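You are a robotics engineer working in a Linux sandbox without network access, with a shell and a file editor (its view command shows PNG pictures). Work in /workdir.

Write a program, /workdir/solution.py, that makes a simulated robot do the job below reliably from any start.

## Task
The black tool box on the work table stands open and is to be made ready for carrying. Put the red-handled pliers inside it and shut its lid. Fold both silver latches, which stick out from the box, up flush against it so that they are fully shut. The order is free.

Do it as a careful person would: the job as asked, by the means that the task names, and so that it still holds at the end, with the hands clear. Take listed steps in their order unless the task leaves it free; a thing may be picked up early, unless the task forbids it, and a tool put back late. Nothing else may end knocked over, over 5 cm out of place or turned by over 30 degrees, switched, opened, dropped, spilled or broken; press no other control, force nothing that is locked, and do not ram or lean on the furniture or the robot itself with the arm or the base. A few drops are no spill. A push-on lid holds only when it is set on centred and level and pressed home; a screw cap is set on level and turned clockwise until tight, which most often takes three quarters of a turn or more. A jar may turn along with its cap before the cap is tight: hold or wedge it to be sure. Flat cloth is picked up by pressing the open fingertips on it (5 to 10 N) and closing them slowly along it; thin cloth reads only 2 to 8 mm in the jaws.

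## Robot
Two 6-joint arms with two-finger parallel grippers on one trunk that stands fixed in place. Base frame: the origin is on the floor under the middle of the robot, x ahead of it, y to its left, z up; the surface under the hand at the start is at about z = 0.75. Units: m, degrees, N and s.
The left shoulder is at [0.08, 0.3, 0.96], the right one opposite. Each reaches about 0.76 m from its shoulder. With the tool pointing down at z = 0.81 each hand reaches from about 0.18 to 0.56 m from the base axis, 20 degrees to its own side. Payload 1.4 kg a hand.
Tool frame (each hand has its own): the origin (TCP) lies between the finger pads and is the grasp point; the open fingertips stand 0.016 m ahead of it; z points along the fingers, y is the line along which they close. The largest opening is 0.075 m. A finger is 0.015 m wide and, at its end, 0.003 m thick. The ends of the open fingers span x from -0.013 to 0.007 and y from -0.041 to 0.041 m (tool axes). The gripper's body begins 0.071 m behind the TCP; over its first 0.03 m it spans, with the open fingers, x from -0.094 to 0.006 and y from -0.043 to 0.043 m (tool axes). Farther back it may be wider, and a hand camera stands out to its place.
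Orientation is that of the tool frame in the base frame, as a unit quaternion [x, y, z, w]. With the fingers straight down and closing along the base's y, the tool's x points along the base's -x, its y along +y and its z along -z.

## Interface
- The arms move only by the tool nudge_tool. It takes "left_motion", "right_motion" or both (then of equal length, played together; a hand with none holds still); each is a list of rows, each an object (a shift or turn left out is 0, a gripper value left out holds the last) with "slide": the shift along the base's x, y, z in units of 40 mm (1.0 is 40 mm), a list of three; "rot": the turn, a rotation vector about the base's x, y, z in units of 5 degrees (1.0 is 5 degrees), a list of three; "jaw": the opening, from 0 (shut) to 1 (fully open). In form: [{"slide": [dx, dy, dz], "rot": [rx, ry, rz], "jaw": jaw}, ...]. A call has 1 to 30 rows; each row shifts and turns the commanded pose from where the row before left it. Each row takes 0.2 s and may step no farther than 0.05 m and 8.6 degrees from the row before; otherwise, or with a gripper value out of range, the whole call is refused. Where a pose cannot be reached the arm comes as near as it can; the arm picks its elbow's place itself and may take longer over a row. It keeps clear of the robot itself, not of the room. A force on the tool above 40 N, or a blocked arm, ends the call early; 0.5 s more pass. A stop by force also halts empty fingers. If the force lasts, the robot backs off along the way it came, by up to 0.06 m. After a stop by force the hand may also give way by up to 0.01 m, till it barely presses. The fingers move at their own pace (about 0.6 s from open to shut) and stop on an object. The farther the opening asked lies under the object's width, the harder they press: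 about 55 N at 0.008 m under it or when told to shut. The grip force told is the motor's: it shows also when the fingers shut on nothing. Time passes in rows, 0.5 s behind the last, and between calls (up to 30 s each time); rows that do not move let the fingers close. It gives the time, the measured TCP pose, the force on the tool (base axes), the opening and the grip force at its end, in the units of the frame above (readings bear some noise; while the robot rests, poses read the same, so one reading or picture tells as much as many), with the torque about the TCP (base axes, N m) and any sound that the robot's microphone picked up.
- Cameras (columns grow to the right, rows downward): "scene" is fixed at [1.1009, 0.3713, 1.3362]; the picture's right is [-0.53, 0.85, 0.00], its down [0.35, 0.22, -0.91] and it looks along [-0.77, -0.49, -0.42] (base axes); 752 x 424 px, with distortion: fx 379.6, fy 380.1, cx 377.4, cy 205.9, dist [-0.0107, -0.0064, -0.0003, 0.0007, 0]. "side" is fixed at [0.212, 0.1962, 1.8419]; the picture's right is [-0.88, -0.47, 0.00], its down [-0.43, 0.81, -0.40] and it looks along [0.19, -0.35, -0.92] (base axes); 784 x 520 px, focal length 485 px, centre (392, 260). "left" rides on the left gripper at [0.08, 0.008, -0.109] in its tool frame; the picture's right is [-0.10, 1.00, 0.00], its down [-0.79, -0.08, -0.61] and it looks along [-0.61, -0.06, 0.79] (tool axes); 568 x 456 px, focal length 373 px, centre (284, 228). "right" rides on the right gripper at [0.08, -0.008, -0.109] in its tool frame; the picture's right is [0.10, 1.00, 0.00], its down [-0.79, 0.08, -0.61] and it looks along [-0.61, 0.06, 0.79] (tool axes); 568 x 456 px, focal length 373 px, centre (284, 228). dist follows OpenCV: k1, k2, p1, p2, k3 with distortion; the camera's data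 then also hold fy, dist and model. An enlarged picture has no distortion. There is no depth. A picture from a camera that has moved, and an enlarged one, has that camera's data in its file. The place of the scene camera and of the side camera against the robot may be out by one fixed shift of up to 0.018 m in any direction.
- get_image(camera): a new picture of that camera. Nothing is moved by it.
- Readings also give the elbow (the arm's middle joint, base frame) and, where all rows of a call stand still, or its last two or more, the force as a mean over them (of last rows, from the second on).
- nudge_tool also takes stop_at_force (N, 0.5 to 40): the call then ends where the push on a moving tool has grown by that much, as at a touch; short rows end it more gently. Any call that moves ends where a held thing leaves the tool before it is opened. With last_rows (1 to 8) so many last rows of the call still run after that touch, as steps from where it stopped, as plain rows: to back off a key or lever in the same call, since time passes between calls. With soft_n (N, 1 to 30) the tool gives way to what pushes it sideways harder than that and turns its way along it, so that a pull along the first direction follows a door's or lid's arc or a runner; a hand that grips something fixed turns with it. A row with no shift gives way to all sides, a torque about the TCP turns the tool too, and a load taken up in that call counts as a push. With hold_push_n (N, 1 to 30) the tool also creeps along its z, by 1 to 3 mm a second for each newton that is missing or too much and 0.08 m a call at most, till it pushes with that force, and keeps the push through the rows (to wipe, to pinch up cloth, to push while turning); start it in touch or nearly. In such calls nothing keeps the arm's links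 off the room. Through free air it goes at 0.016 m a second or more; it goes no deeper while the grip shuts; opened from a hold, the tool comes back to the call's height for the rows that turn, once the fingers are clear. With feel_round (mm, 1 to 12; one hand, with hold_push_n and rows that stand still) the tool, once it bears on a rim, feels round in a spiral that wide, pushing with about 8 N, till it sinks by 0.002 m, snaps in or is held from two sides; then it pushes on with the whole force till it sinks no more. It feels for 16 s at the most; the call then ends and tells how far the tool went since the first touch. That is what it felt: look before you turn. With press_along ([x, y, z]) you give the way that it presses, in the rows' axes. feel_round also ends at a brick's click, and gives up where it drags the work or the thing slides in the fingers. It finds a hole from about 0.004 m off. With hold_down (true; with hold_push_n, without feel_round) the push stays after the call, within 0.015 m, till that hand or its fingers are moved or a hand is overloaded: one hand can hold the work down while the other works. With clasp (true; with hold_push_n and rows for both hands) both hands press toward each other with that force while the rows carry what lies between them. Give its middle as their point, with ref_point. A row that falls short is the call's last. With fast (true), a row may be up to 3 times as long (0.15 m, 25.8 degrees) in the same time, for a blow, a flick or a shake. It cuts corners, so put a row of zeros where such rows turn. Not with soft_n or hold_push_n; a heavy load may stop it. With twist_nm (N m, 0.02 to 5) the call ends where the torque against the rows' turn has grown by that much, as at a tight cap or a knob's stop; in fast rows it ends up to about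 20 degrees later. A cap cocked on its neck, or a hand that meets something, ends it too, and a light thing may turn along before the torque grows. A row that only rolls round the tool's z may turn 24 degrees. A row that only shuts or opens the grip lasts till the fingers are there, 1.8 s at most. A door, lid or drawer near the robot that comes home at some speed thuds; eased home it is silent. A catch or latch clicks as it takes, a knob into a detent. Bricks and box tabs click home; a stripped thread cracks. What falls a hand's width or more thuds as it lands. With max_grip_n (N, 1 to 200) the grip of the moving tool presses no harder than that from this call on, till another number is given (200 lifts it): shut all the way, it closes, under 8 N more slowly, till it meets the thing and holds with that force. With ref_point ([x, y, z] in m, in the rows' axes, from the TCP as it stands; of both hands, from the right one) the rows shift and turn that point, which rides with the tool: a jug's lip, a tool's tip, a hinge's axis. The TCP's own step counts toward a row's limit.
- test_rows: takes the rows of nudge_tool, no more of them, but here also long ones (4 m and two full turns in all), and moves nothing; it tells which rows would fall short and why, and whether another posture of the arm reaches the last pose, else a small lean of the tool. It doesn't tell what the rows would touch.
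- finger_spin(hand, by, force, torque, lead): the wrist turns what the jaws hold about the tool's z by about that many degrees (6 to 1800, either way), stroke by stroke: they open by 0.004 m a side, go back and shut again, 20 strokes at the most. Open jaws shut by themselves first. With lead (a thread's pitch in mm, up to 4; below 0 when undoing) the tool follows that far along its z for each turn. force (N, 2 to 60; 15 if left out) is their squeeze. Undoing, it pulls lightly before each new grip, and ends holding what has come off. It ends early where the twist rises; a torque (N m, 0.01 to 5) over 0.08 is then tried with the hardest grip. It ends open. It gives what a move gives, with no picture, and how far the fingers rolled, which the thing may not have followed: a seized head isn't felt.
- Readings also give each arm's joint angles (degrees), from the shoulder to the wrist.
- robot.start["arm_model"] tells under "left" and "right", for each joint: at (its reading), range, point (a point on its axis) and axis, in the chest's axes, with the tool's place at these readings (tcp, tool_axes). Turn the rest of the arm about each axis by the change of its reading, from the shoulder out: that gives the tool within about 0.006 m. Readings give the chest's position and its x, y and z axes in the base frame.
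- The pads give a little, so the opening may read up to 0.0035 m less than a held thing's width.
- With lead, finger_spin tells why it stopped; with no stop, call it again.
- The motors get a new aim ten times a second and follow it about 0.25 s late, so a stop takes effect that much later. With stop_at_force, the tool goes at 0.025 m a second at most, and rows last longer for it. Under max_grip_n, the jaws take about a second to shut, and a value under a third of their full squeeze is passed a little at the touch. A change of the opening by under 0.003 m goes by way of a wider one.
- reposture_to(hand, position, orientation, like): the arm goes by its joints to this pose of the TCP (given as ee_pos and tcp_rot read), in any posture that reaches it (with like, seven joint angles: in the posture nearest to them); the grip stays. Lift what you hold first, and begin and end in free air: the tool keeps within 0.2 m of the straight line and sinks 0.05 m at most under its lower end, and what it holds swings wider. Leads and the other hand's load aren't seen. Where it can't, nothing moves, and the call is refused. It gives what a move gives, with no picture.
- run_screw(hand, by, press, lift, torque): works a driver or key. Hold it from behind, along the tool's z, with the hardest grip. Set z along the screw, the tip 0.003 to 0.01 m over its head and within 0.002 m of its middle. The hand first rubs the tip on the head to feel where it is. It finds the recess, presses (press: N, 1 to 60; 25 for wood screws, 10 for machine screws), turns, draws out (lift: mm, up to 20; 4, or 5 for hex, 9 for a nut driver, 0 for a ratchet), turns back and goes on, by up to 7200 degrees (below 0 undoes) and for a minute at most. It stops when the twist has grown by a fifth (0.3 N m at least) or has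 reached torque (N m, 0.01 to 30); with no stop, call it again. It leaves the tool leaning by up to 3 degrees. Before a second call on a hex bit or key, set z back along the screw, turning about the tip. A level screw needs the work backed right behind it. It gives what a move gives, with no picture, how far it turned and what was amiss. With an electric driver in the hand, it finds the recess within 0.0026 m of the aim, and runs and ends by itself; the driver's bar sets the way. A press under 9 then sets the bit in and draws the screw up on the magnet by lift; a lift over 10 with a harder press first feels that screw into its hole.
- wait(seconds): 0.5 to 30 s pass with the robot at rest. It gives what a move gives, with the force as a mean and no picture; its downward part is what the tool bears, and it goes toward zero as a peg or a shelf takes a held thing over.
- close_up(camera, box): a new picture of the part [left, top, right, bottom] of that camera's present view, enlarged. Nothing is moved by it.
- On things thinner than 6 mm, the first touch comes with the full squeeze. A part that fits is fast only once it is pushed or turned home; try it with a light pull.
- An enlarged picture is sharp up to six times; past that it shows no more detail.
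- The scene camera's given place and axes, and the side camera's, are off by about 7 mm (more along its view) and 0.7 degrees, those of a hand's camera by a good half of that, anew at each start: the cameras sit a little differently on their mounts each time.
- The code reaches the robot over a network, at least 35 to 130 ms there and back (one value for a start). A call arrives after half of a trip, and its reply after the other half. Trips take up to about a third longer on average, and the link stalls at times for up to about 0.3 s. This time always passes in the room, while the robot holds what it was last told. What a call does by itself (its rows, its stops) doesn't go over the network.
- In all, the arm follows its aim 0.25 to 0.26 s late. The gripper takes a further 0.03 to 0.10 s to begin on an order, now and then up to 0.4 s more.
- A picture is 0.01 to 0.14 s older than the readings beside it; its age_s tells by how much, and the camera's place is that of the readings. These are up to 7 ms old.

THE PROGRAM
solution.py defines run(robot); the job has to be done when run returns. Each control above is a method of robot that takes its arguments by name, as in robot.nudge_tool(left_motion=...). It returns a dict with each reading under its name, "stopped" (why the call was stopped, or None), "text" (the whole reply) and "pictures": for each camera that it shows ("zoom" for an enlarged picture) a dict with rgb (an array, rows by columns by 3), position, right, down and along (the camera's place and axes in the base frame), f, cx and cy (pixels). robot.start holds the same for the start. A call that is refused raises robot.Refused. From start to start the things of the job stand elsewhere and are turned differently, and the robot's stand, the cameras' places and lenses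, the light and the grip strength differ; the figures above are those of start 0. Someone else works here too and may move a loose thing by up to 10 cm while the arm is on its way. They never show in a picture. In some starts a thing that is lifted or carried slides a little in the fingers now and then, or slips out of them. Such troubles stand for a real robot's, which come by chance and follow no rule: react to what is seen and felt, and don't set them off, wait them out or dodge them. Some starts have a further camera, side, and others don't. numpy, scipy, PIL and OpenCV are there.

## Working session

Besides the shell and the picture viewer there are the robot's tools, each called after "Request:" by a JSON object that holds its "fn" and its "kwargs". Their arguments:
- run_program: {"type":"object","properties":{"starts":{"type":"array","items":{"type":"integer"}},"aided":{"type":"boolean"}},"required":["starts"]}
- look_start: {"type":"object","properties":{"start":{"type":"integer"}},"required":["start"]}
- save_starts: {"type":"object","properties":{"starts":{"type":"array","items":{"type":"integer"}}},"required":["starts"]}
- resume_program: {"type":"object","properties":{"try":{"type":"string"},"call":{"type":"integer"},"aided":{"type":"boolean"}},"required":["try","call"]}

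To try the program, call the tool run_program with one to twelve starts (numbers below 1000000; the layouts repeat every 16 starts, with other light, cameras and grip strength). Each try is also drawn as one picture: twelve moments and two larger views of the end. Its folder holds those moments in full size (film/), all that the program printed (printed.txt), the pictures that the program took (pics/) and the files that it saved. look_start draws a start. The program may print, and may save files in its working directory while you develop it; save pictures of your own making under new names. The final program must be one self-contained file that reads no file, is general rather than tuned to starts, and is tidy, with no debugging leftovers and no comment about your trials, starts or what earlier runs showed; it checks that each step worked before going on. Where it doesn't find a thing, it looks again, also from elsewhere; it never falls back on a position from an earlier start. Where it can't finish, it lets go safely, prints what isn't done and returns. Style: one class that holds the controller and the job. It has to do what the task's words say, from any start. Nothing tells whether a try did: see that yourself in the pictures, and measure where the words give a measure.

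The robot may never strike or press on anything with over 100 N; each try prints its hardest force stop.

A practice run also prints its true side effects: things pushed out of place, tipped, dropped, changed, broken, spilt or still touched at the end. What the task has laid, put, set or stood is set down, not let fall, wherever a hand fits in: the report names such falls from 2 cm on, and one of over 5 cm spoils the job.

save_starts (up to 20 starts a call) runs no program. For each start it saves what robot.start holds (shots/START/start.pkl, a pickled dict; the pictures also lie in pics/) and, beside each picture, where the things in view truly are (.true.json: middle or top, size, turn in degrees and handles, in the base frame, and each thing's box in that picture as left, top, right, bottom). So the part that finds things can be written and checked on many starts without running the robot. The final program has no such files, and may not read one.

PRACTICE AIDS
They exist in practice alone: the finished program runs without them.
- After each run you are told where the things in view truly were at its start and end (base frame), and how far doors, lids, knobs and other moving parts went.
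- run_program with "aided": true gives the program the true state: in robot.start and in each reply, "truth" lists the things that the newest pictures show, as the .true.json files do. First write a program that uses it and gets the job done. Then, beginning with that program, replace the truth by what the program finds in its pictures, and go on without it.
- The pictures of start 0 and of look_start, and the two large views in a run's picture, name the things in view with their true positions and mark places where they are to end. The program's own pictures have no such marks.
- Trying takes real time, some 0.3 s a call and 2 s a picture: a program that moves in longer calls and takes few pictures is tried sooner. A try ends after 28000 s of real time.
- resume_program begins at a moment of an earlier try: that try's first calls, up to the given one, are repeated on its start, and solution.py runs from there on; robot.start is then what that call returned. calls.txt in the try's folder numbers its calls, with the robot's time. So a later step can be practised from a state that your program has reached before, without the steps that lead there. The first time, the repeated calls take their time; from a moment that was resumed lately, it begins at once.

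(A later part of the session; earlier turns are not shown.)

```bash
cd /workdir && sed -n 1,610p solution.py
```

```text
"""Puts the pliers into the tool box, eases its lid shut and folds up both latches.

The box is found by fitting a model of its edges to the pictures. Every fit also tells how far
that camera and its arm are out, so the hands are aimed by where they truly are. Each step picks
the best of many tool paths by reach and clearance, and is checked before the next one begins.
Units are metres and degrees; joint angles and the estimator's state are in radians.
"""
from collections import namedtuple

import cv2
import numpy as np
from numpy.linalg import inv, norm
from scipy.ndimage import map_coordinates
from scipy.optimize import minimize
from scipy.spatial.transform import Rotation

X, Y, Z = range(3)
SIDES = ("left", "right")

# The box. Its frame lies in the middle of its floor: x toward the hinge, y along it, z up.
DEPTH, LENGTH, WALL = 0.1025, 0.2, 0.003  # half depth, half length, wall
BOTTOM, RIM, LID_TOP = -0.004, 0.1185, 0.1745
HINGE = (0.108, 0.0, 0.1195)
LATCH_PIVOTS = ((-0.1085, 0.11, 0.091), (-0.1085, -0.11, 0.091))
LATCH_PLATE = ((-0.0115, -0.021, -0.002), (-0.0085, 0.021, 0.052))  # from its pivot, when shut
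BODY, LID, LEFT_LATCH, RIGHT_LATCH = range(4)
PART_NAMES = ("body", "lid", "left latch", "right latch")
WIDE_OPEN = (0.0, 105.0, 100.0, 100.0)
HANDOVER = 60.0  # a lid that is out of reach is drawn to this angle by one hand, for the other to take
# The fingertips' track (x, z): down in front of a latch, in under it, up, home, and away again.
LATCH_TRACK = ((-0.2, 0.16), (-0.19, 0.05), (-0.135, 0.05), (-0.135, 0.105), (-0.129, 0.121), (-0.113, 0.121),
               (-0.18, 0.16))

# The pliers. Their frame lies in the pivot, x toward the jaws; the lines (x, y) are those of the left half.
HANDLE = ((-0.125, 0.0205), (-0.105, 0.021), (-0.087, 0.021), (-0.067, 0.019), (-0.047, 0.0168), (-0.036, 0.015))
STEEL = ((-0.026, 0.0125), (-0.01, 0.007), (0.0, 0.0), (0.016, -0.006), (0.036, -0.004))
PLIERS_BALANCE = -0.052  # where they are carried
PLIERS_MIDDLE = 0.009  # above what they lie on
DANGLING = ((0, 0, -0.045), (0, 0, -0.085))  # from the tool, should they swing down in the fingers
HELD = 0.05  # the jaws' opening across both handles
PITCHES = (-30, -15, 0, 15, 30)  # of the tool along the pliers
# Where they are and how far they are spread; how well they matched in a picture, and how much of them showed.
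Pliers = namedtuple("Pliers", "pose spread score shown", defaults=(0.0, 0.0, 0.0))

# The robot.
TABLE = 0.75
CLUTTER = 0.09  # the hands travel higher than this above the table
OBSTACLE = (0.05, 0.12, CLUTTER / 2)  # the half size given to a thing that a hand has met there
JOINT_ERRORS = np.radians([1.0, 1.0, 1.5, 3.5, 2.0, 4.0])  # typical, between the read and the true angles
BUMP = 12.0  # newtons; more than the joints' friction shows on the way down
OPEN, PINCH = 0.075, 0.038  # openings of the jaws
UPPER_ARM, FOREARM, FOREARM_CRANK, WRIST = 0.264, 0.2522, 0.2402, 0.074
TOOL_LENGTH, TOOL_CRANK = 0.1663, 0.044
TRUNK = (((-0.06, -0.44, 0.8), (0.17, 0.44, 0.87)), ((-0.05, -0.04, 0.87), (0.04, 0.04, 1.6)))
DOWN = np.diag([-1.0, 1.0, -1.0, 1.0])
FINGERTIP = np.array([(1, 0, 0, 0.003), (0, 1, 0, 0), (0, 0, 1, -0.016), (0, 0, 0, 1)])  # the tool, from its tips
# Balls (x, y, z, radius) in the tool's frame; a finger's y counts from its pad outward.
FINGER_BALLS = np.array([
    (-0.005, 0.001, 0.010, 0.007), (-0.007, 0.003, -0.004, 0.011), (-0.005, 0.006, -0.022, 0.012),
    (-0.025, 0.005, -0.022, 0.011), (-0.008, 0.012, -0.044, 0.016), (-0.035, 0.012, -0.044, 0.016),
    (-0.060, 0.012, -0.050, 0.014), (-0.082, 0.012, -0.060, 0.013), (-0.008, 0.017, -0.065, 0.016),
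    (-0.045, 0.017, -0.065, 0.016)])
HAND_BALLS = np.array(
    [(x, y, -0.075, 0.017) for x in (-0.008, -0.044, -0.08) for y in (-0.034, -0.011, 0.011, 0.034)]
    + [(-0.044, 0, z, 0.033) for z in (-0.1, -0.135, -0.17)] + [(-0.08, 0, -0.095, 0.02)]
    + [(x, 0, -0.12, 0.012) for x in (0.0, 0.025, 0.05)] + [(0.086, 0, -0.117, 0.025)])

# The rows of the estimator's state, six values each: the box's pose, and the errors of the arms and cameras.
ROWS = {"box": 0, "left arm": 1, "right arm": 2, "left": 3, "right": 4, "scene": 5, "side": 6, "shoulders": 7}


def other(side):
    return "left" if side == "right" else "right"


def turn(axis, degrees):
    """Turns about a frame's own axis, as 4 x 4 matrices."""
    angle = np.radians(degrees)
    pose = np.zeros(np.shape(angle) + (4, 4)) + np.eye(4)
    i, j = (axis + 1) % 3, (axis + 2) % 3
    pose[..., i, i] = pose[..., j, j] = np.cos(angle)
    pose[..., j, i], pose[..., i, j] = np.sin(angle), -np.sin(angle)
    return pose


def shift(x=0.0, y=0.0, z=0.0):
    """Shifts, as 4 x 4 matrices."""
    offset = np.stack(np.broadcast_arrays(x, y, z), -1)
    pose = np.zeros(offset.shape[:-1] + (4, 4)) + np.eye(4)
    pose[..., :3, 3] = offset
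    return pose


def to_pose(vector):
    """The pose for a shift and a rotation vector."""
    vector = np.asarray(vector, float)
    pose = shift(vector[..., 0], vector[..., 1], vector[..., 2])
    pose[..., :3, :3] = Rotation.from_rotvec(vector[..., 3:]).as_matrix()
    return pose


def to_vector(pose):
    """The shift and the rotation vector of a pose."""
    return np.r_[pose[:3, 3], Rotation.from_matrix(pose[:3, :3]).as_rotvec()]


def about(pose, change):
    """The change, made about the pose's origin along the base's axes."""
    return shift(*pose[:3, 3]) @ change @ shift(*-pose[:3, 3])


def place(pose, points):
    """Points (n, 3) of a frame in the frame that holds it."""
    return np.asarray(points) @ np.swapaxes(pose[..., :3, :3], -1, -2) + pose[..., None, :3, 3]


def grid(*values):
    """All combinations of the values, each as a column."""
    return [axis.reshape(-1, 1) for axis in np.meshgrid(*(np.asarray(v, float) for v in values))]


def distances(points, frame, half):
    """From points to a cuboid; below zero inside it."""
    beyond = abs((points - frame[:3, 3]) @ frame[:3, :3]) - half
    return norm(np.maximum(beyond, 0), axis=-1) + np.minimum(beyond.max(-1), 0)


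def leaning(heading, tilt, lean=0.0):
    """The tool with its fingers down, tilted forward by tilt and sideways by lean."""
    return turn(Z, heading) @ turn(X, lean) @ turn(Y, -np.asarray(tilt)) @ DOWN


def best_of(plans):
    """The plan with the highest merit, or None."""
    return max(filter(None, plans), key=lambda plan: plan[0], default=None)


def outline(pliers, half=HANDLE + STEEL):
    """Points (x, y) of the pliers' left half and their twins on the right, in the frame that holds the pliers."""
    left = np.c_[half, np.zeros(len(half))] @ turn(Z, pliers.spread / 2)[..., :3, :3]
    return place(pliers.pose, np.concatenate([left, left * (1, -1, 1)], -2))


def breadth(pliers, along):
    """Across both halves, at that place along them."""
    x, y = np.transpose(HANDLE + STEEL)
    return 2 * (np.interp(along, x, abs(y)) + abs(along) * np.tan(np.radians(pliers.spread / 2))) + 0.012


def middle(pliers):
    return place(pliers.pose, [(PLIERS_BALANCE, 0, 0)])[..., 0, :]


def moved(pliers, change):
    return pliers._replace(pose=change @ pliers.pose)


def tints(rgb):
    """How red and how bright the pixels are, each from 0 to 1."""
    r, g, b = np.float32(rgb).transpose(2, 0, 1)
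    saturation = (r - np.maximum(g, b)) / (np.minimum(r, 160) + 15)  # overexposed handles look pink
    red = np.clip((saturation - 0.15) / 0.2, 0, 1) * np.clip(3 - 10 * (g - b) / (r + 15), 0, 1)
    return red, np.clip((np.minimum(g, b) - 60) / 70, 0, 1)


def likely(match):
    return match.score > 0.56 and match.shown > 0.2


def sure(match):
    return match.score > 0.68 and match.shown > 0.85


class ToolBoxPacker:
    """The controller and the job. A step that cannot go on raises RuntimeError."""

    def __init__(self, robot):
        self.robot = robot
        self.reading = start = robot.start
        self.rng = np.random.default_rng(0)
        self.fixed_cameras = [name for name in ("side", "scene") if name in start["pictures"]]
        self.shoulder, self.joint_sign, self.joint_range = {}, {}, {}
        for side in SIDES:
            model = start["arm_model"][side]
            points, axes = np.array(model["point"]) + start["chest position"], np.array(model["axis"])
            self.shoulder[side] = np.r_[points[0, :2], points[1, 2]]
            self.joint_sign[side] = np.sign([axes[0, Z], 1, 1, 1, -axes[5, X], -axes[6, Z]])
            self.joint_range[side] = np.sort([self.joints_from(side, end) for end in np.transpose(model["range"])], 0)
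        self.aim = {side: self.read_pose(side) for side in SIDES}
        self.trim = {side: np.zeros(3) for side in SIDES}
        self.jaw = {side: OPEN for side in SIDES}
        self.adrift = set()  # the hands whose commanded pose is known only roughly since a stop
        self.load = {side: None for side in SIDES}  # the pliers, in the frame of the tool that holds them
        self.pliers = None  # where they were last known to lie
        self.obstacles = []  # the frames of things met beside them; x points into each
        self.way_up = None  # the path on which they were lifted
        self.drawn = {}  # for a hand that holds the lid, the path on which it has drawn it
        self.ease = {}  # each hand's merit in setting them down, by PITCHES
        self.lenses = {side: dict(start["pictures"][side]) for side in SIDES}
        self.lens_mounts = {side: inv(self.aim[side]) @ self.given_pose(self.lenses[side]) for side in SIDES}

        self.state = np.zeros((len(ROWS), 6))
        self.state[0, Z] = TABLE + 0.01
        self.covariance = self.first_covariance()
        self.last_look = {side: self.read_joints(side) for side in SIDES}
        self.box_found = False
        self.angles = np.array(WIDE_OPEN)
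        self.build_box_model()

    # ------------------------------------------------------------------ kinematics

    def joints_from(self, side, degrees):
        """Heading, shoulder, elbow, wrist pitch, wrist swing and roll from the seven readings."""
        return np.radians(np.delete(degrees, 2) - [0, 0, 0, 0, 90, 0]) * self.joint_sign[side]

    def read_joints(self, side):
        return self.joints_from(side, self.reading[side + "_joint angles"])

    def read_pose(self, side):
        pose = shift(*self.reading[side + "_ee_pos"])
        pose[:3, :3] = Rotation.from_quat(self.reading[side + "_tcp_rot"]).as_matrix()
        return pose

    def joint_errors(self, side):
        return self.state[ROWS[side + " arm"]]

    def shoulder_error(self, side, state=None):
        """The shift of a whole arm against its readings."""
        return (self.state if state is None else state)[ROWS["shoulders"]].reshape(2, 3)[SIDES.index(side)]

    def joints(self, side):
        """The joints' true angles."""
        return self.inverse(side, shift(*self.shoulder_error(side)) @ self.read_pose(side))[0] + self.joint_errors(side)

    def tool(self, side):
        """The tool's true pose."""
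        return self.forward(side, self.joints(side))

    def links(self, side, joints):
        """The frames of the upper arm, the forearm, the wrist and the tool; z runs along each."""
        q = np.moveaxis(np.degrees(joints), -1, 0)
        crank = np.degrees(FOREARM_CRANK)
        shoulder = self.shoulder[side] + self.shoulder_error(side)
        upper = shift(*shoulder) @ turn(Z, q[0]) @ shift(x=0.02) @ turn(Y, q[1])
        fore = upper @ shift(z=UPPER_ARM) @ turn(Y, q[2] - crank)
        wrist = fore @ shift(z=FOREARM) @ turn(Y, q[3] + crank)
        tool = wrist @ shift(z=WRIST) @ turn(X, q[4]) @ turn(Z, q[5]) @ shift(TOOL_CRANK, 0, TOOL_LENGTH)
        return upper, fore, wrist, tool

    def forward(self, side, joints):
        return self.links(side, joints)[-1]

    def inverse(self, side, pose, least_bend=0.0):
        """The joint angles for tool poses, and the degrees left to the nearest joint limit.

        The arm falls short of poses for which its elbow would bend by less than least_bend degrees.
        """
        x, z = pose[..., :3, X], pose[..., :3, Z]
        centre = pose[..., :3, 3] - TOOL_LENGTH * z - TOOL_CRANK * x - self.shoulder[side] - self.shoulder_error(side)
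        heading = np.arctan2(centre[..., Y], centre[..., X])
        cos, sin = np.cos(heading), np.sin(heading)
        swing = np.arcsin(np.clip(z[..., X] * sin - z[..., Y] * cos, -1, 1))
        pitch = (np.arctan2(z[..., X] * cos + z[..., Y] * sin, z[..., Z]) + 0.6) % (2 * np.pi) - 0.6
        out = np.hypot(centre[..., X], centre[..., Y]) - 0.02 - WRIST * np.sin(pitch)
        up = centre[..., Z] - WRIST * np.cos(pitch)
        straightness = (out**2 + up**2 - UPPER_ARM**2 - FOREARM**2) / (2 * UPPER_ARM * FOREARM)
        bend = np.arccos(np.clip(straightness, -1, np.cos(np.radians(least_bend))))
        shoulder = np.arctan2(out, up) - np.arctan2(FOREARM * np.sin(bend), UPPER_ARM + FOREARM * np.cos(bend))
        elbow = bend + FOREARM_CRANK
        unrolled = np.stack([np.cos(pitch) * cos, np.cos(pitch) * sin, -np.sin(pitch)], -1)
        roll = np.arctan2((x * np.cross(z, unrolled)).sum(-1), (x * unrolled).sum(-1))
        joints = np.stack([heading, shoulder, elbow, pitch - shoulder - elbow, swing, roll], -1)
        return joints, self.joint_room(side, joints)

    def joint_room(self, side, joints):
        """Degrees to the nearest limit, by the true and by the read angles; a straight elbow is one."""
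        low, high = self.joint_range[side]
        errors = self.joint_errors(side)
        room = np.minimum(joints - low - np.maximum(errors, 0), high - joints + np.minimum(errors, 0)).min(-1)
        return np.degrees(np.minimum(room, joints[..., 2] - FOREARM_CRANK - np.radians(14)))

    # ------------------------------------------------------------------ the box and the room

    def build_box_model(self):
        """Sets up the box's solids and points along its edges, each in the frame of the shut box."""
        solids, edges = [], []
        for part, closed, rim in ((BODY, BOTTOM, RIM), (LID, LID_TOP, RIM + 0.001)):
            inner = closed + (-BOTTOM if part == BODY else -WALL)
            name = PART_NAMES[part]
            solids.append((part, "floor" if part == BODY else name, (-DEPTH, -LENGTH, closed), (DEPTH, LENGTH, inner)))
            for s in (-1, 1):
                solids.append((part, name, (s * DEPTH, -LENGTH, closed), (s * (DEPTH - WALL), LENGTH, rim)))
                solids.append((part, "lid side" if part == LID else name,
                               (-DEPTH, s * LENGTH, closed), (DEPTH, s * (LENGTH - WALL), rim)))
            for inset, far in ((0.0, closed), (WALL, inner)):
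                corners = np.array([(-1, -1), (-1, 1), (1, 1), (1, -1)]) * (DEPTH - inset, LENGTH - inset)
                for a, b in zip(corners, np.roll(corners, 1, 0)):
                    edges += [(part, (*a, rim), (*b, rim)), (part, (*a, far), (*b, far)), (part, (*a, rim), (*a, far))]
        solids.append((LID, "handle", (-0.008, -0.075, LID_TOP + 0.022), (0.008, 0.075, LID_TOP + 0.038)))
< truncated lines 300-352 >
...names = shift(*((low + high) / 2).T), (high - low) / 2, np.array(["trunk", "trunk", "table"])
        for frame in self.obstacles:
            frames, halves = np.vstack([frames, [frame]]), np.vstack([halves, OBSTACLE])
            names = np.r_[names, ["obstacle"]]
        if box is None and not self.box_found:
            return frames, halves, names
        parts = self.part_poses(self.angles if angles is None else angles)[self.solid_part]
        placed = (self.box if box is None else box) @ parts @ self.solid_frame
        return np.vstack([frames, placed]), np.vstack([halves, self.solid_half]), np.r_[names, self.solid_name]

    def balls(self, side, joints, jaw):
        """Balls that cover an arm: those of the fingers, the hand, the forearm and the upper arm."""
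        upper, fore, wrist, tool = self.links(side, joints)
        finger = FINGER_BALLS + (0, jaw / 2, 0, 0)
        groups = (
            (tool, np.vstack([finger, finger * (1, -1, 1, 1)])),
            (tool, HAND_BALLS),
            (wrist, np.array([(0, 0, 0, 0.044), (-0.04, 0, WRIST, 0.04), (-0.068, 0, WRIST, 0.04)])),
            (fore, np.array([(-0.055 * (1 - s), 0, s * FOREARM, 0.038) for s in (0.2, 0.4, 0.6, 0.8)])),
            (upper, np.array([(0, 0, s * UPPER_ARM, 0.045) for s in (-0.15, 0, 0.2, 0.4, 0.6, 0.8, 1)])))
        return [(place(frame, balls[:, :3]), balls[:, 3]) for frame, balls in groups]

    def arm_balls(self, side, parked=False):
        """The centres and radii of all balls of an arm, where it is or where it is parked."""
        joints = self.inverse(side, self.rest_pose(side))[0] if parked else self.joints(side)
        centres, radii = zip(*self.balls(side, joints, self.reading[side + "_grip_width"]))
        return np.vstack(centres), np.concatenate(radii)

    def clearance(self, side, joints, jaw, solids, touch=(), load=None, parked=False):
        """The least distance of the arm from the solids, from itself and from the other arm (as it is, or parked).

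        The fingers and the pliers in them (load) may touch the solids named in touch.
        """
        frames, halves, names = solids
        fingers, hand, wrist, fore, upper = self.balls(side, joints, jaw)
        soft = [fingers]
        if load is not None:
            tool = self.forward(side, joints)
            points = np.concatenate([place(tool, outline(load)), tool[..., None, :3, 3] + DANGLING], -2)
            soft.append((points, np.full(points.shape[-2], 0.014)))
        other_arm = self.arm_balls(other(side), parked)
        least = np.full(joints.shape[:-1], np.inf)
        for groups, skipped in ((soft, touch), ([hand, wrist, fore], ())):
            centres = np.concatenate([group[0] for group in groups], -2)
            radii = np.concatenate([group[1] for group in groups])
            for frame, half, name in zip(frames, halves, names):
                if name not in skipped:
                    least = np.minimum(least, (distances(centres, frame, half) - radii).min(-1))
        pairs = [(group, upper) for group in (*soft, hand)]
        pairs += [(group, other_arm) for group in (*soft, hand, wrist, fore)]
        for (a, radii_a), (b, radii_b) in pairs:
            squares = (a**2).sum(-1)[..., None] + (b**2).sum(-1)[..., None, :] - 2 * a @ np.swapaxes(b, -1, -2)
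            least = np.minimum(least, (np.sqrt(np.maximum(squares, 0)) - radii_a[:, None] - radii_b).min((-1, -2)))
        return least

    # ------------------------------------------------------------------ moving

    def move(self, side, poses, jaw=None, pace=0.03):
        """Takes the tool through true poses in straight lines, pace metres a row at most.

        The elbow is kept bent, since an outstretched arm reads its own friction as a large force.
        """
        self.jaw[side] = self.jaw[side] if jaw is None else jaw
        joints = self.inverse(side, np.reshape(poses, (-1, 4, 4)))[0] - self.joint_errors(side)
        joints = self.inverse(side, shift(*self.trim[side]) @ self.forward(side, joints), least_bend=18)[0]
        rows = []
        for goal in shift(*-self.shoulder_error(side)) @ self.forward(side, joints):
            slide = goal[:3, 3] - self.aim[side][:3, 3]
            rotation = np.degrees(to_vector(goal @ inv(self.aim[side]))[3:])
            count = int(max(norm(slide) / pace, norm(rotation) / min(7.0, 400 * pace))) + 1
            rows += [{"slide": (slide / count / 0.04).tolist(), "rot": (rotation / count / 5).tolist(),
                      "jaw": float(self.jaw[side] / OPEN)}] * count
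            self.aim[side] = goal
        for first in range(0, len(rows), 30):
            self.play(side, rows[first:first + 30], final=first + 30 >= len(rows))

    def play(self, side, rows, final=True, **options):
        """Sends one call. If it is stopped, the commanded pose starts anew from about where the tool is.

        An outstretched arm that merely hangs below the end of its move is reported as blocked; that is no mishap.
        """
        try:
            self.reading = self.robot.nudge_tool(**{side + "_motion": rows}, **options)
            trouble = self.reading["stopped"] or ("out of reach" in self.reading["text"] and "a pose is out of reach")
        except self.robot.Refused as refusal:
            trouble = f"a move was refused ({refusal})"
        if trouble:
            sagging = (final and "blocked" in trouble and f"row {len(rows)} " in trouble
                       and self.read_pose(side)[Z, 3] < self.aim[side][Z, 3]
                       and norm(self.reading[side + "_force"]) < BUMP)
            self.aim[side] = self.read_pose(side)
            self.adrift.add(side)
            if not sagging:
                self.trim[side] = np.zeros(3)
                raise RuntimeError(f"{side} hand: {trouble}")

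    def restate_aim(self, side):
        """Commands the aim outright, in free air, so that the next rows count from a known pose."""
        position, orientation = self.aim[side][:3, 3], Rotation.from_matrix(self.aim[side][:3, :3]).as_quat()
        try:
            self.reading = self.robot.reposture_to(hand=side, position=position.tolist(),
                                                   orientation=orientation.tolist(),
                                                   like=self.reading[side + "_joint angles"])
        except self.robot.Refused:
            return
        if self.reading["stopped"]:
            self.aim[side] = self.read_pose(side)
        else:
            self.adrift.remove(side)

    def grip(self, side, opening, force=200):
        """Opens or shuts the fingers and returns the width that they reach."""
        self.jaw[side] = opening
        self.play(side, [{"jaw": float(opening / OPEN)}] * 4, max_grip_n=force)
        return self.reading[side + "_grip_width"]

    def release(self, side):
        self.grip(side, min(OPEN, self.reading[side + "_grip_width"] + 0.018))

    def miss(self, side, pose):
        """From the tool to where it should be."""
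        return pose[:3, 3] - self.tool(side)[:3, 3]

    def settle(self, side, pose, within=0.002, most=0.02):
        """Offsets the commands till the soft arm has come to the pose; the offset stays."""
        for _ in range(4):
            miss = self.miss(side, pose)
            if norm(miss) < within:
                return
            self.trim[side] = self.trim[side] + 0.8 * miss
            self.trim[side] *= min(1.0, most / norm(self.trim[side]))
            self.move(side, pose, pace=0.01)

    def sink(self, side, pose):
        """Goes down to the pose in short steps; False if the hand comes to bear on something first."""
        way = self.miss(side, pose)
        for rest in np.linspace(1, 0, int(norm(way) / 0.014) + 2)[1:]:
            self.move(side, shift(*(-rest * way)) @ pose, pace=0.015)
            if self.reading[side + "_force"][Z] > BUMP:
                return False
        return True

    def touch_down(self, side, pose, depth, give):
        """Lowers the command from the pose, by depth at most, till the tool bears hard or stays behind by give."""
        lowest, moving = self.tool(side)[Z, 3], 0.0
        for sunk in np.arange(0.004, depth, 0.004):
            if self.reading[side + "_force"][Z] > BUMP:
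                return
            self.move(side, shift(z=-sunk) @ pose, pace=0.01)
            if self.tool(side)[Z, 3] < lowest - 0.0015:
                lowest, moving = self.tool(side)[Z, 3], sunk
            elif sunk - moving > give:
                return

    def travel(self, side, pose, jaw=None, pace=0.04):
        """Goes through free air, above the things on the table, by way of other postures if need be."""
        jaw = self.jaw[side] if jaw is None else jaw
        ends, widest = np.array([self.joints(side), self.inverse(side, pose)[0]]), max(jaw, self.jaw[side])

        def clearances(joints):
            return np.stack([self.clearance(side, joints, widest, self.solids(floor=floor), load=self.load[side])
                             for floor in (0.0, CLUTTER)], -1)

        end_gaps, thirds = clearances(ends), np.linspace(*ends, 4)
        for spread, count in ((0, 1), (8, 40), (16, 80), (30, 160), (45, 320), (25, 640)):
            corners = np.tile(thirds, (count, 1, 1))
            scatter = self.rng.normal(size=(count, 1, 6)) + 0.5 * self.rng.normal(size=(count, 2, 6))
            corners[:, 1:3] += np.radians(spread) * scatter * (0.7, 1, 1, 1, 0.7, 0.7)
            corners = corners[(self.joint_room(side, corners[:, 1:3]) > (5 if spread else 0)).all(1)]
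            routes = np.concatenate([np.linspace(corners[:, k], corners[:, k + 1], 9, axis=1)[:, 1:]
                                     for k in range(3)], 1)
            away = norm(routes[:, :, None, :4] - ends[:, :4], axis=-1, keepdims=True)
            needed = np.minimum((end_gaps + 0.04 * away).min(2), 0.035) - 0.004
            gaps = clearances(routes)
            cost = norm(np.diff(corners, axis=1), axis=-1).sum(1) + 100 * np.maximum(0.05 - gaps, 0).mean((1, 2))
            cost[(gaps < needed).any((1, 2))] = np.inf
            if np.isfinite(cost).any():
                best = corners[np.argmin(cost)]
                steps = [np.linspace(a, b, int(abs(b - a).max() / np.radians(5)) + 2)[1:]
                         for a, b in zip(best, best[1:])]
                self.trim[side] = np.zeros(3)
                self.move(side, self.forward(side, np.vstack(steps)), jaw, pace)
                if side in self.adrift and self.load[side] is None:
                    self.restate_aim(side)
                return
        raise RuntimeError(f"{side} hand: no clear way through the air")

    @property
    def free_hands(self):
        return [side for side in SIDES if side not in self.drawn]

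    def rest_pose(self, side):
        """Close to the shoulder and off to the hand's own side."""
        heading = 35 if side == "left" else -35
        return shift(*self.shoulder[side]) @ turn(Z, heading) @ shift(0.27, 0, 0.05) @ leaning(0, 15)

    def park(self, side):
        if side in self.free_hands and norm(self.miss(side, self.rest_pose(side))) > 0.02:
            self.travel(side, self.rest_pose(side))

    def back_off(self, side):
        """Draws the hand out of a tight place in short straight moves."""
        self.trim[side] = np.zeros(3)
        ways = np.array(grid(*[(-1, 0, 1)] * 3))[..., 0].T
        for _ in range(6):
            tool, joints = self.tool(side), self.joints(side)
            free = self.clearance(side, joints, self.jaw[side], self.solids(floor=CLUTTER), load=self.load[side])
            if free > 0.015:
                return
            steps = np.vstack([ways[ways.any(1) & (ways[:, Z] >= 0)], -tool[:3, Z]])
            steps = steps / norm(steps, axis=1)[:, None]
            reach = steps[:, None] * np.linspace(0.01, 0.04, 4)[:, None]
            paths = shift(*np.moveaxis(reach, -1, 0)) @ tool
            joints, room = self.inverse(side, paths)
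            gaps = self.clearance(side, joints, self.jaw[side], self.solids(), load=self.load[side])
            merit = np.minimum(gaps, 0.03).mean(1) + 0.006 * (steps[:, Z] - steps @ tool[:3, Z]) - (room.min(1) < 1)
            self.move(side, paths[np.argmax(merit)], pace=0.012)

    def search(self, build, bounds, sides=SIDES, jaw=OPEN, touch=(), angles=None, load=None, least=0.004):
        """Breeds the tool path with the most joint room and clearance for its cost: (merit, side, path) or None.

        build turns columns of values within bounds into paths and their costs.
        touch (as a list) and angles may differ from one pose of the paths to the next.
        The other arm is taken to be parked; one that holds the lid, from the third pose on.
        """
        low, high = np.transpose(bounds)
        plans = []
        for side in sides:
            values = self.rng.uniform(low, high, (15000, len(low)))
            parents, merits = values[:0], np.zeros(0)
            for generation in range(16):
                paths, cost = build(*values.T[..., None])
                joints, room = self.inverse(side, paths)
                outward = np.degrees(joints[..., 0].mean(1)) * (1 if side == "left" else -1)
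                room = np.min([room.min(1), 60 - outward, 55 - np.degrees(abs(np.diff(joints, axis=1)).max((1, 2)))], 0)
                merit = np.minimum(room, 14) / 14 - 0.3 * np.maximum(5 - room, 0) - cost[:, 0] + 1.5
                if generation:
                    kept = np.flatnonzero(merit > merits[-1])[:200]
                elif room.max() > -10:
                    kept = np.argsort(-np.minimum(room, 6), kind="stable")[:1200]
                else:
                    break
                gap = np.min([self.clearance(side, joints[kept, k], jaw,
                                             self.solids(None if angles is None else angles[k]),
                                             touch[k] if isinstance(touch, list) else touch, load,
                                             parked=k > 1 or other(side) in self.free_hands)
                              for k in range(paths.shape[1])], 0)
                merit[kept] -= 75 * np.maximum(0.02 - gap, 0) + 200 * np.maximum(least + 0.002 - gap, 0)
                plans += [(merit[i], side, paths[i]) for i in kept[(room[kept] > 4) & (gap > least)]]
                parents, merits = np.vstack([parents, values[kept]]), np.r_[merits, merit[kept]]
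                fittest = np.argsort(-merits)[:20]
                parents, merits = parents[fittest], merits[fittest]
                a, b, c = self.rng.choice(parents, (3, 800))
                scatter = 0.1 * 0.75**generation * (high - low) * self.rng.normal(size=a.shape)
                values = np.clip(a + self.rng.uniform(0, 0.8, (len(a), 1)) * (b - c) + scatter, low, high)
        return best_of(plans)

    # ------------------------------------------------------------------ pictures
```

```bash
cd /workdir && sed -n 610,980p solution.py
```

```text
    @staticmethod
    def given_pose(picture):
        pose = shift(*picture["position"])
        axes = np.transpose([picture["right"], picture["down"], picture["along"]])
        pose[:3, :3] = Rotation.from_matrix(axes).as_matrix()
        return pose

    def take_picture(self, camera):
        picture = dict(self.robot.get_image(camera=camera)["pictures"][camera])
        picture.update(name=camera, given=self.given_pose(picture))
        if camera in SIDES:
            picture["joints"] = self.read_joints(camera)
        picture["light"] = cv2.GaussianBlur(np.log(picture["rgb"].astype(np.float32).mean(2) + 12), (0, 0), 0.7)
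        return picture

    def camera_pose(self, picture, state=None):
        """The camera's true pose."""
        state, name, pose = self.state if state is None else state, picture["name"], picture["given"]
        if name in SIDES:
            joints, mount = picture["joints"], self.lens_mounts[name]
            bend = inv(self.forward(name, joints)) @ self.forward(name, joints + state[ROWS[name + " arm"]])
            pose = shift(*self.shoulder_error(name, state)) @ pose @ inv(mount) @ bend @ mount
        return pose @ to_pose(state[ROWS[name]])

    @staticmethod
    def project(picture, points):
        """The pixels (column, row) of points in the camera's frame, and which of them lie in the picture."""
        depth = np.maximum(points[..., Z], 1e-3)
        x, y = np.clip(points[..., X] / depth, -1.6, 1.6), np.clip(points[..., Y] / depth, -1.6, 1.6)
        if "dist" in picture:
            k1, k2, p1, p2, k3 = picture["dist"]
            r = x * x + y * y
            gain = 1 + r * (k1 + r * (k2 + r * k3))
            x, y = x * gain + 2 * p1 * x * y + p2 * (r + 2 * x * x), y * gain + p1 * (r + 2 * y * y) + 2 * p2 * x * y
        u, v = picture["f"] * x + picture["cx"] - 0.5, picture.get("fy", picture["f"]) * y + picture["cy"] - 0.5
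        height, width = picture["rgb"].shape[:2]
        return np.stack([u, v], -1), (depth > 0.03) & (u > 3) & (u < width - 4) & (v > 3) & (v < height - 4)

    @staticmethod
    def unblocked(points, eye, solids=((), (), ()), balls=None):
        """Which points (n, 3) can be seen from the eye, past the solids and the balls."""
        free = np.ones(len(points), bool)
        for frame, half, name in zip(*solids):
            if name == "table":
                continue
            start = (points - frame[:3, 3]) @ frame[:3, :3]
            way = (eye - frame[:3, 3]) @ frame[:3, :3] - start + 1e-12
            a, b = (0.0003 - half - start) / way, (half - 0.0003 - start) / way
            enter, leave = np.minimum(a, b).max(1), np.maximum(a, b).min(1)
            free &= (leave < np.maximum(enter, 0.004 / norm(way, axis=1))) | (enter > 1)
        if balls is not None:
            centres, radii = balls[0] - eye, balls[1] + 0.004
            far = norm(centres, axis=1) > radii + 0.02
            centres, radii = centres[far], radii[far]
            distance = norm(points - eye, axis=1)[:, None]
            along = np.clip((points - eye) @ centres.T / distance, 0, distance)
            nearest = (centres**2).sum(1) - 2 * along * ((points - eye) @ centres.T / distance) + along**2
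            free &= (nearest > radii**2).all(1)
        return free

    def robot_balls(self):
        centres, radii = zip(*(self.arm_balls(side) for side in SIDES))
        return np.vstack(centres), np.concatenate(radii)

    def viewpoint(self, side, points, groups, near=None, bearing=None):
        """A tool pose from which the hand's camera sees most of the points, from many of their groups.

        It is sought around the joint angles near, else all over the space in front of the arm.
        With a bearing, the camera is to be close to the points and on that side of them.
        """
        if near is None:
            inward = -1 if side == "left" else 1
            joints = np.radians(self.rng.uniform((-45, -25, 45, 20, -35, -70), (45, 45, 125, 85, 35, 70), (1500, 6)))
            joints[:, 0] += np.radians(15) * inward
            effort = 0.03 * norm(joints - self.joints(side), axis=1)
        else:
            joints = near + np.radians(self.rng.normal(size=(1500, 6)) * self.rng.uniform(3, 25, (1500, 1)))
            effort = 0.35 * norm(joints - near, axis=1)
        lens, mount = self.lenses[side], self.lens_mounts[side]
        cameras = self.forward(side, joints) @ mount
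        fingers = FINGER_BALLS + (0, self.jaw[side] / 2, 0, 0)
        hand = np.vstack([fingers, fingers * (1, -1, 1, 1), HAND_BALLS])
        hand = place(inv(mount), hand[:, :3]), hand[:, 3]
        local = place(inv(cameras), points)
        framed = self.project(lens, local * (1.1, 1.1, 1))[1] & (norm(local, axis=-1) < 0.65)
        if bearing is not None:
            rays = cameras[:, :3, 3] - points.mean(0)
            effort += 0.8 * (1 - rays @ bearing / norm(rays, axis=1) / norm(bearing)) + 0.5 * norm(rays, axis=1)
        promise = framed.mean(1) * (self.joint_room(side, joints) > 6)
        order = np.argsort(effort - promise)[:400]
        order = order[promise[order] > 0]
        gaps = self.clearance(side, joints[order], OPEN, self.solids(floor=CLUTTER), load=self.load[side])
        order, solids, merits = order[gaps > 0.04], self.solids(), []
        for i in order[:120]:
            seen = framed[i] & self.unblocked(points, cameras[i, :3, 3], solids)
            seen &= self.unblocked(local[i], np.zeros(3), balls=hand)
            merits.append(np.sqrt(np.bincount(groups, seen)).sum())
        if not merits or max(merits) == 0:
            raise RuntimeError(f"{side} hand: no place to look from")
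        return self.forward(side, joints[order[np.argmax(np.array(merits) / max(merits) - effort[order[:120]])]])

    # ------------------------------------------------------------------ finding the box

    @staticmethod
    def edge_maps(picture, reach):
        """For each of 12 directions, how surely a straight edge runs that way within reach pixels."""
        if ("edges", reach) not in picture:
            down, right = np.gradient(cv2.GaussianBlur(picture["light"], (0, 0), 0.8))
            maps = []
            for angle in np.arange(12) * np.pi / 12:
                cos, sin = np.cos(angle), np.sin(angle)
                a, b = np.meshgrid(np.arange(-7, 8), np.arange(-7, 8))
                line = np.exp(-((a * cos + b * sin) / 6) ** 2 - ((b * cos - a * sin) / 0.8) ** 2).astype(np.float32)
                across = abs(cv2.filter2D(np.float32(down * cos - right * sin), -1, line / line.sum()))
                along = cv2.filter2D(np.float32(abs(right * cos + down * sin)), -1, line / line.sum())
                edge = np.clip(across / 0.02, 0, 1) * np.clip(1.5 - 3 * along / (across + 1e-4), 0, 1)
                edge = cv2.dilate(edge, np.ones((reach, reach), np.uint8))
                maps.append(cv2.GaussianBlur(edge, (0, 0), 0.4 * reach + 0.4))
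            picture["edges", reach] = np.array(maps)
        return picture["edges", reach]

    def edge_support(self, picture, views, points, steps, reach):
        """How well edges of the picture follow the model's, for poses of the box in the camera's frame."""
        maps = self.edge_maps(picture, reach)
        pixels, framed = self.project(picture, place(views, points))
        way = self.project(picture, place(views, points + steps))[0] - pixels
        direction = np.rint(np.arctan2(way[..., 1], way[..., 0]) * 12 / np.pi).astype(int) % 12
        u, v = np.moveaxis(np.rint(pixels * framed[..., None]).astype(int), -1, 0)
        weight = np.minimum(norm(way, axis=-1), 8) * framed
        return ((maps[direction, v, u] - 0.3) * weight).sum(-1)

    def edges_in_sight(self, picture, view, angles):
        """Which edge points the camera should see, with the box at that pose in its frame."""
        camera, points = self.camera_pose(picture), self.edges(angles)[0]
        solids = self.solids(angles, camera @ view)
        framed = self.project(picture, place(view, points))[1]
        return framed & self.unblocked(place(camera @ view, points), camera[:3, 3], solids, self.robot_balls())

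    def fit_box(self, picture, view, angles):
        """Fits the box's pose in the camera's frame and its parts' angles to the nearest edges."""
        along = np.arange(-4.0, 5.0)
        damping = np.diag([4e4] * 3 + [1e3] * 3 + [1e2 if 0 < angles[LID] < WIDE_OPEN[LID] else 1e12] + [1e2] * 2)
        for radius in (6, 5, 4, 3, 2, 2):
            seen = self.edges_in_sight(picture, view, angles)
            points, steps = (values[seen] for values in self.edges(angles))
            pixels = self.project(picture, place(view, points))[0]
            tangent = self.project(picture, place(view, points + steps))[0] - pixels
            length = norm(tangent, axis=1) + 1e-9
            tangent /= length[:, None]
            normal = tangent[:, ::-1] * (1, -1)
            across = np.arange(-radius - 1, radius + 1.1, 0.5)
            probes = (pixels[:, None, None] + across[:, None, None] * normal[:, None, None]
                      + along[:, None] * tangent[:, None, None])
            rows_and_columns = [probes[..., 1], probes[..., 0]]
            profile = map_coordinates(picture["light"], rows_and_columns, order=1, mode="nearest").mean(2)
            slope = abs(profile[:, 2:] - profile[:, :-2])
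            peak = slope[:, 1:-1] * (slope[:, 1:-1] >= np.maximum(slope[:, 2:], slope[:, :-2]))
            strength, across = np.clip(peak / 0.07, 0, 1) * (peak > 0.018), across[2:-2]
            nearest = np.argmax(strength * np.exp(-(across / radius) ** 2), 1)
            targets = pixels + across[nearest, None] * normal
            strength, length = strength[np.arange(len(nearest)), nearest], np.minimum(length, 8)

            def misfit(change):
                swung = self.edges(angles + np.r_[0, np.degrees(change[6:])])[0][seen]
                return ((self.project(picture, place(view @ to_pose(change[:6]), swung))[0] - targets) * normal).sum(1)

            change = np.zeros(9)
            error = misfit(change)
            slopes = np.transpose([misfit(step) - error for step in 1e-5 * np.eye(9)]) / 1e-5
            for _ in range(3):
                weight = strength * length / 8 / (1 + ((error + slopes @ change) / (0.3 * radius + 0.3)) ** 2)
                information = slopes.T @ (slopes * weight[:, None])
                change = -np.linalg.solve(information + damping, slopes.T @ (weight * error))
            view = view @ to_pose(change[:6])
            angles = np.clip(angles + np.r_[0, np.degrees(change[6:])], 0, WIDE_OPEN)
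        fitting = (abs(error + slopes @ change) < 1.2) * np.minimum(2 * strength, 1) * length
        fitted, expected = (np.bincount(self.edge_part[seen], values, 4) for values in (fitting, length))
        return {"view": view, "angles": angles, "information": information[:6, :6], "fitted": fitted,
                "expected": expected, "support": fitted.sum() - 0.5 * expected.sum()}

    def guesses_nearby(self, picture, angles):
        """The likeliest poses of the box in the camera's frame, within the estimate's uncertainty."""
        view, slopes = self.predict(picture, self.state)
        spread = slopes @ self.covariance @ slopes.T + np.diag([0.002] * 3 + [0.003] * 3) ** 2
        seen = self.edges_in_sight(picture, view, angles)
        points, steps = (values[seen] for values in self.edges(angles))
        changes = np.zeros((1, 6))
        for scale, reach, kept in ((1.3, 9, 30), (0.5, 7, 12), (0.2, 3, 3)):
            scatter = scale * self.rng.multivariate_normal(np.zeros(6), spread, 2400)
            changes = np.vstack([changes, scatter + np.resize(changes, scatter.shape)])
            support = self.edge_support(picture, view @ to_pose(changes), points, steps, reach)
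            changes = changes[np.argsort(-support)[:kept]]
        return [view, *(view @ to_pose(changes))]

    def guesses_anywhere(self, picture, angles):
        """The likeliest poses of the box in the camera's frame, from all over the table."""
        poses = grid(np.arange(0.3, 0.82, 0.016), np.arange(-0.55, 0.55, 0.016), np.arange(-110, 111, 5))
        x, y, yaw = (column[:, 0] for column in poses)
        views = inv(self.camera_pose(picture)) @ shift(x, y, self.state[0, Z]) @ turn(Z, yaw)
        middles = np.array([(a, b, 0.02) for a in (-0.05, 0.05) for b in (-0.15, -0.05, 0.05, 0.15)])
        middles = np.vstack([middles, place(self.part_pose(LID, angles[LID]), middles + (0, 0, RIM + 0.01))])
        pixels, framed = self.project(picture, place(views, middles))
        u, v = np.moveaxis(np.rint(pixels * framed[..., None]).astype(int), -1, 0)
        dark = picture["light"] < np.log(110)
        plausible = np.flatnonzero(((dark[v, u] & framed).sum(1) >= 0.75 * framed.sum(1)) & (framed.mean(1) > 0.4))
        points, steps = self.edges(angles)
        support = np.zeros(len(plausible))
        for first in range(0, len(plausible), 3000):
            batch = plausible[first:first + 3000]
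            support[first:first + 3000] = self.edge_support(picture, views[batch], points[::7], steps[::7], 9)
        chosen = []
        for i in plausible[np.argsort(-support)[:1500]]:
            apart = (np.hypot(x[i] - x[j], y[i] - y[j]) > 0.03 or abs(yaw[i] - yaw[j]) > 8 for j in chosen)
            if len(chosen) < 40 and all(apart):
                chosen.append(i)
        guesses = []
        for view in views[chosen]:
            seen = self.edges_in_sight(picture, view, angles)
            for scale, reach in ((1.0, 7), (0.4, 3)):
                near = view @ to_pose(scale * self.rng.normal(size=(300, 6)) * (0.01, 0.01, 0.008, 0.025, 0.025, 0.04))
                support = self.edge_support(picture, near, points[seen][::2], steps[seen][::2], reach)
                view = near[np.argmax(support)]
            guesses.append((support.max(), view))
        return [view for _, view in sorted(guesses, key=lambda guess: -guess[0])[:5]]

    def first_covariance(self):
        """The state's uncertainty at the outset, where an arm's joint errors turn the tool but hardly shift it."""
        box = np.r_[1.0, 1.0, 0.015, np.radians([2.0, 2.0, 180.0])]
        hand_camera = np.r_[0.002, 0.002, 0.003, np.radians([0.4] * 3)]
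        fixed_camera = np.r_[0.01, 0.01, 0.013, np.radians([0.6] * 3)]
        causes = np.diag(np.ravel([box, JOINT_ERRORS, JOINT_ERRORS, hand_camera, hand_camera,
                                   fixed_camera, fixed_camera, np.full(6, 0.005)]))
        for k, side in enumerate(SIDES):
            joints, arm, shoulder = self.read_joints(side), 6 * ROWS[side + " arm"], 6 * ROWS["shoulders"] + 3 * k
            shifts = (self.forward(side, joints + np.diag(JOINT_ERRORS)) - self.forward(side, joints))[:, :3, 3]
            causes[shoulder:shoulder + 3, arm:arm + 6] = -shifts.T
        return causes @ causes.T

    def predict(self, picture, state):
        """The box's pose in the camera's frame, and how it changes with the state."""
        def view(values):
            return inv(self.camera_pose(picture, values)) @ self.box_from(values[0])

        expected = view(state)
        changes = 1e-5 * np.eye(state.size).reshape(-1, *state.shape)
        return expected, np.transpose([to_vector(inv(expected) @ view(state + change)) for change in changes]) / 1e-5

    def loosen(self, row, spread):
        """Adds uncertainty to six values of the state."""
        index = 6 * ROWS[row] + np.arange(6)
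        self.covariance[index, index] += np.square(spread)

    def box_may_have_slid(self, distance):
        self.loosen("box", (distance, distance, 0, 0, 0, 5 * distance))

    def fuse(self, picture, fit, limit=np.inf):
        """Takes a fit into the estimate by an iterated Kalman step; False if it is too far off for that."""
        noise = inv(fit["information"] / 6 + np.eye(6)) + np.diag([0.001] * 3 + [0.002] * 3) ** 2
        state = self.state
        for _ in range(3):
            view, slopes = self.predict(picture, state)
            surprise = to_vector(inv(view) @ fit["view"]) + slopes @ (state - self.state).ravel()
            spread = slopes @ self.covariance @ slopes.T + noise
            gain = self.covariance @ slopes.T @ inv(spread)
            state = self.state + (gain @ surprise).reshape(state.shape)
        if surprise @ np.linalg.solve(spread, surprise) > limit:
            return False
        self.state, self.covariance = state, self.covariance - gain @ spread @ gain.T
        return True

    def observe(self, picture, anywhere=False, lids=()):
        """Fits the box to a picture and, if it fits well, brings the estimate up to date.

        lids are other angles to which the lid may have gone. A hand's camera that shows the box far from
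        where it should be is believed only when a further look bears it out.
        """
        name = picture["name"]
        if name in SIDES:
            way = norm(picture["joints"] - self.last_look[name])
            self.loosen(name + " arm", np.radians(np.full(6, 0.1 + 0.2 * np.sqrt(way))))
            self.last_look[name] = picture["joints"]
        guesses = self.guesses_anywhere if anywhere else self.guesses_nearby
        fits = [self.fit_box(picture, view, angles)
                for angles in self.lid_stages(list({self.angles[LID], *lids})) for view in guesses(picture, angles)]
        fit = max(fits, key=lambda fit: fit["support"], default=None)
        needed = 0.72 if anywhere else 0.6
        if not fit or fit["expected"].sum() < 500 or fit["fitted"].sum() < needed * fit["expected"].sum():
            return None
        if anywhere:
            box = self.camera_pose(picture) @ fit["view"]
            self.state[0, [0, 1, 5]] = box[X, 3], box[Y, 3], np.arctan2(box[Y, X], box[X, X])
            self.box_may_have_slid(0.1)
        if not self.fuse(picture, fit, limit=30):
            if name in SIDES:
                self.loosen(name + " arm", JOINT_ERRORS / 2)
                return None
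            self.box_may_have_slid(0.05)
            self.fuse(picture, fit)
        self.box_found = True
        if lids or fit["fitted"][LID] > max(150, 0.6 * fit["expected"][LID]):
            self.angles[LID] = round(fit["angles"][LID], 1)
        return fit

    def scan_angles(self, part, pictures):
        """The angle at which the edges of the lid or a latch meet most edges of the pictures."""
        candidates = np.arange(0, WIDE_OPEN[part] + 1, 2.5)
        support = np.zeros(len(candidates))
        for picture in pictures:
            view = inv(self.camera_pose(picture)) @ self.box
            for i, angle in enumerate(candidates):
                angles = np.where(np.arange(4) == part, angle, self.angles)
                seen = self.edges_in_sight(picture, view, angles) & (self.edge_part == part)
                points, steps = (values[seen] for values in self.edges(angles))
                support[i] += self.edge_support(picture, view, points, steps, 5 if part == LID else 3)
        return candidates[np.argmax(support)]

    def measure_lid(self, pictures):
        """The lid's angle, by fits of the whole box: shut or wide open, unless an angle between fits clearly better."""
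        angles, merits, ends = [], [], np.array([0.0, WIDE_OPEN[LID]])
        for stage in self.lid_stages([self.angles[LID], *ends, self.scan_angles(LID, pictures)]):
            fits = [self.fit_box(picture, inv(self.camera_pose(picture)) @ self.box, stage) for picture in pictures]
            angle = max(fits, key=lambda fit: fit["fitted"][LID])["angles"][LID]
            near = ends[abs(ends - angle) < 2.5]
            angles.append(near[0] if near.size else angle)
            merits.append(sum(fit["support"] - (0 if near.size else 0.04) * fit["expected"].sum() for fit in fits))
        return angles[np.argmax(merits)]

    def find_box(self, lid_moved=False):
        """Looks for the box with the fixed cameras, and with the hands' if these do not show it."""
        pictures = [self.take_picture(camera) for camera in self.fixed_cameras]
        lids = (0.0, WIDE_OPEN[LID], self.scan_angles(LID, pictures)) if lid_moved else ()
        if not (self.box_found and any([self.observe(picture, lids=lids) for picture in pictures])):
            lids = (0.0, WIDE_OPEN[LID]) if self.box_found else ()
            first = next((picture for picture in pictures if self.observe(picture, True, lids)), None)
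            if first is None:
                self.scout_for_box(lids)
            for picture in pictures:
                if picture is not first:
                    self.observe(picture)
        if lid_moved:
            self.angles[LID] = self.measure_lid(pictures)

    def scout_for_box(self, lids):
        """Looks over the table with the hands' cameras."""
        for heading in (0, -25, 25):
            for side in self.free_hands:
                inward = (heading - 30) * (1 if side == "left" else -1)
                self.travel(side, shift(*self.shoulder[side]) @ turn(Z, inward) @ shift(0.24, 0, 0.13) @ leaning(0, 25))
                found = self.observe(self.take_picture(side), True, lids)
                self.park(side)
                if found:
                    return
        raise RuntimeError("the tool box was not found")

    def sight_box(self, side, before=None):
        """Looks at the box with a hand's camera, if possible from a posture like that of the pose before."""
        for attempt in range(4):
            near = self.inverse(side, before)[0] if before is not None and attempt < 2 else None
            self.travel(side, self.viewpoint(side, place(self.box, self.edges(self.angles)[0]), self.edge_number, near))
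            picture = self.take_picture(side)
            if self.observe(picture, lids=() if attempt < 2 else (0.0, WIDE_OPEN[LID])):
                return picture
            self.box_may_have_slid(0.005)
            self.find_box()
        raise RuntimeError(f"the {side} hand's camera does not find the box")

    # ------------------------------------------------------------------ finding the pliers

    @staticmethod
    def half_pattern(x, y):
```

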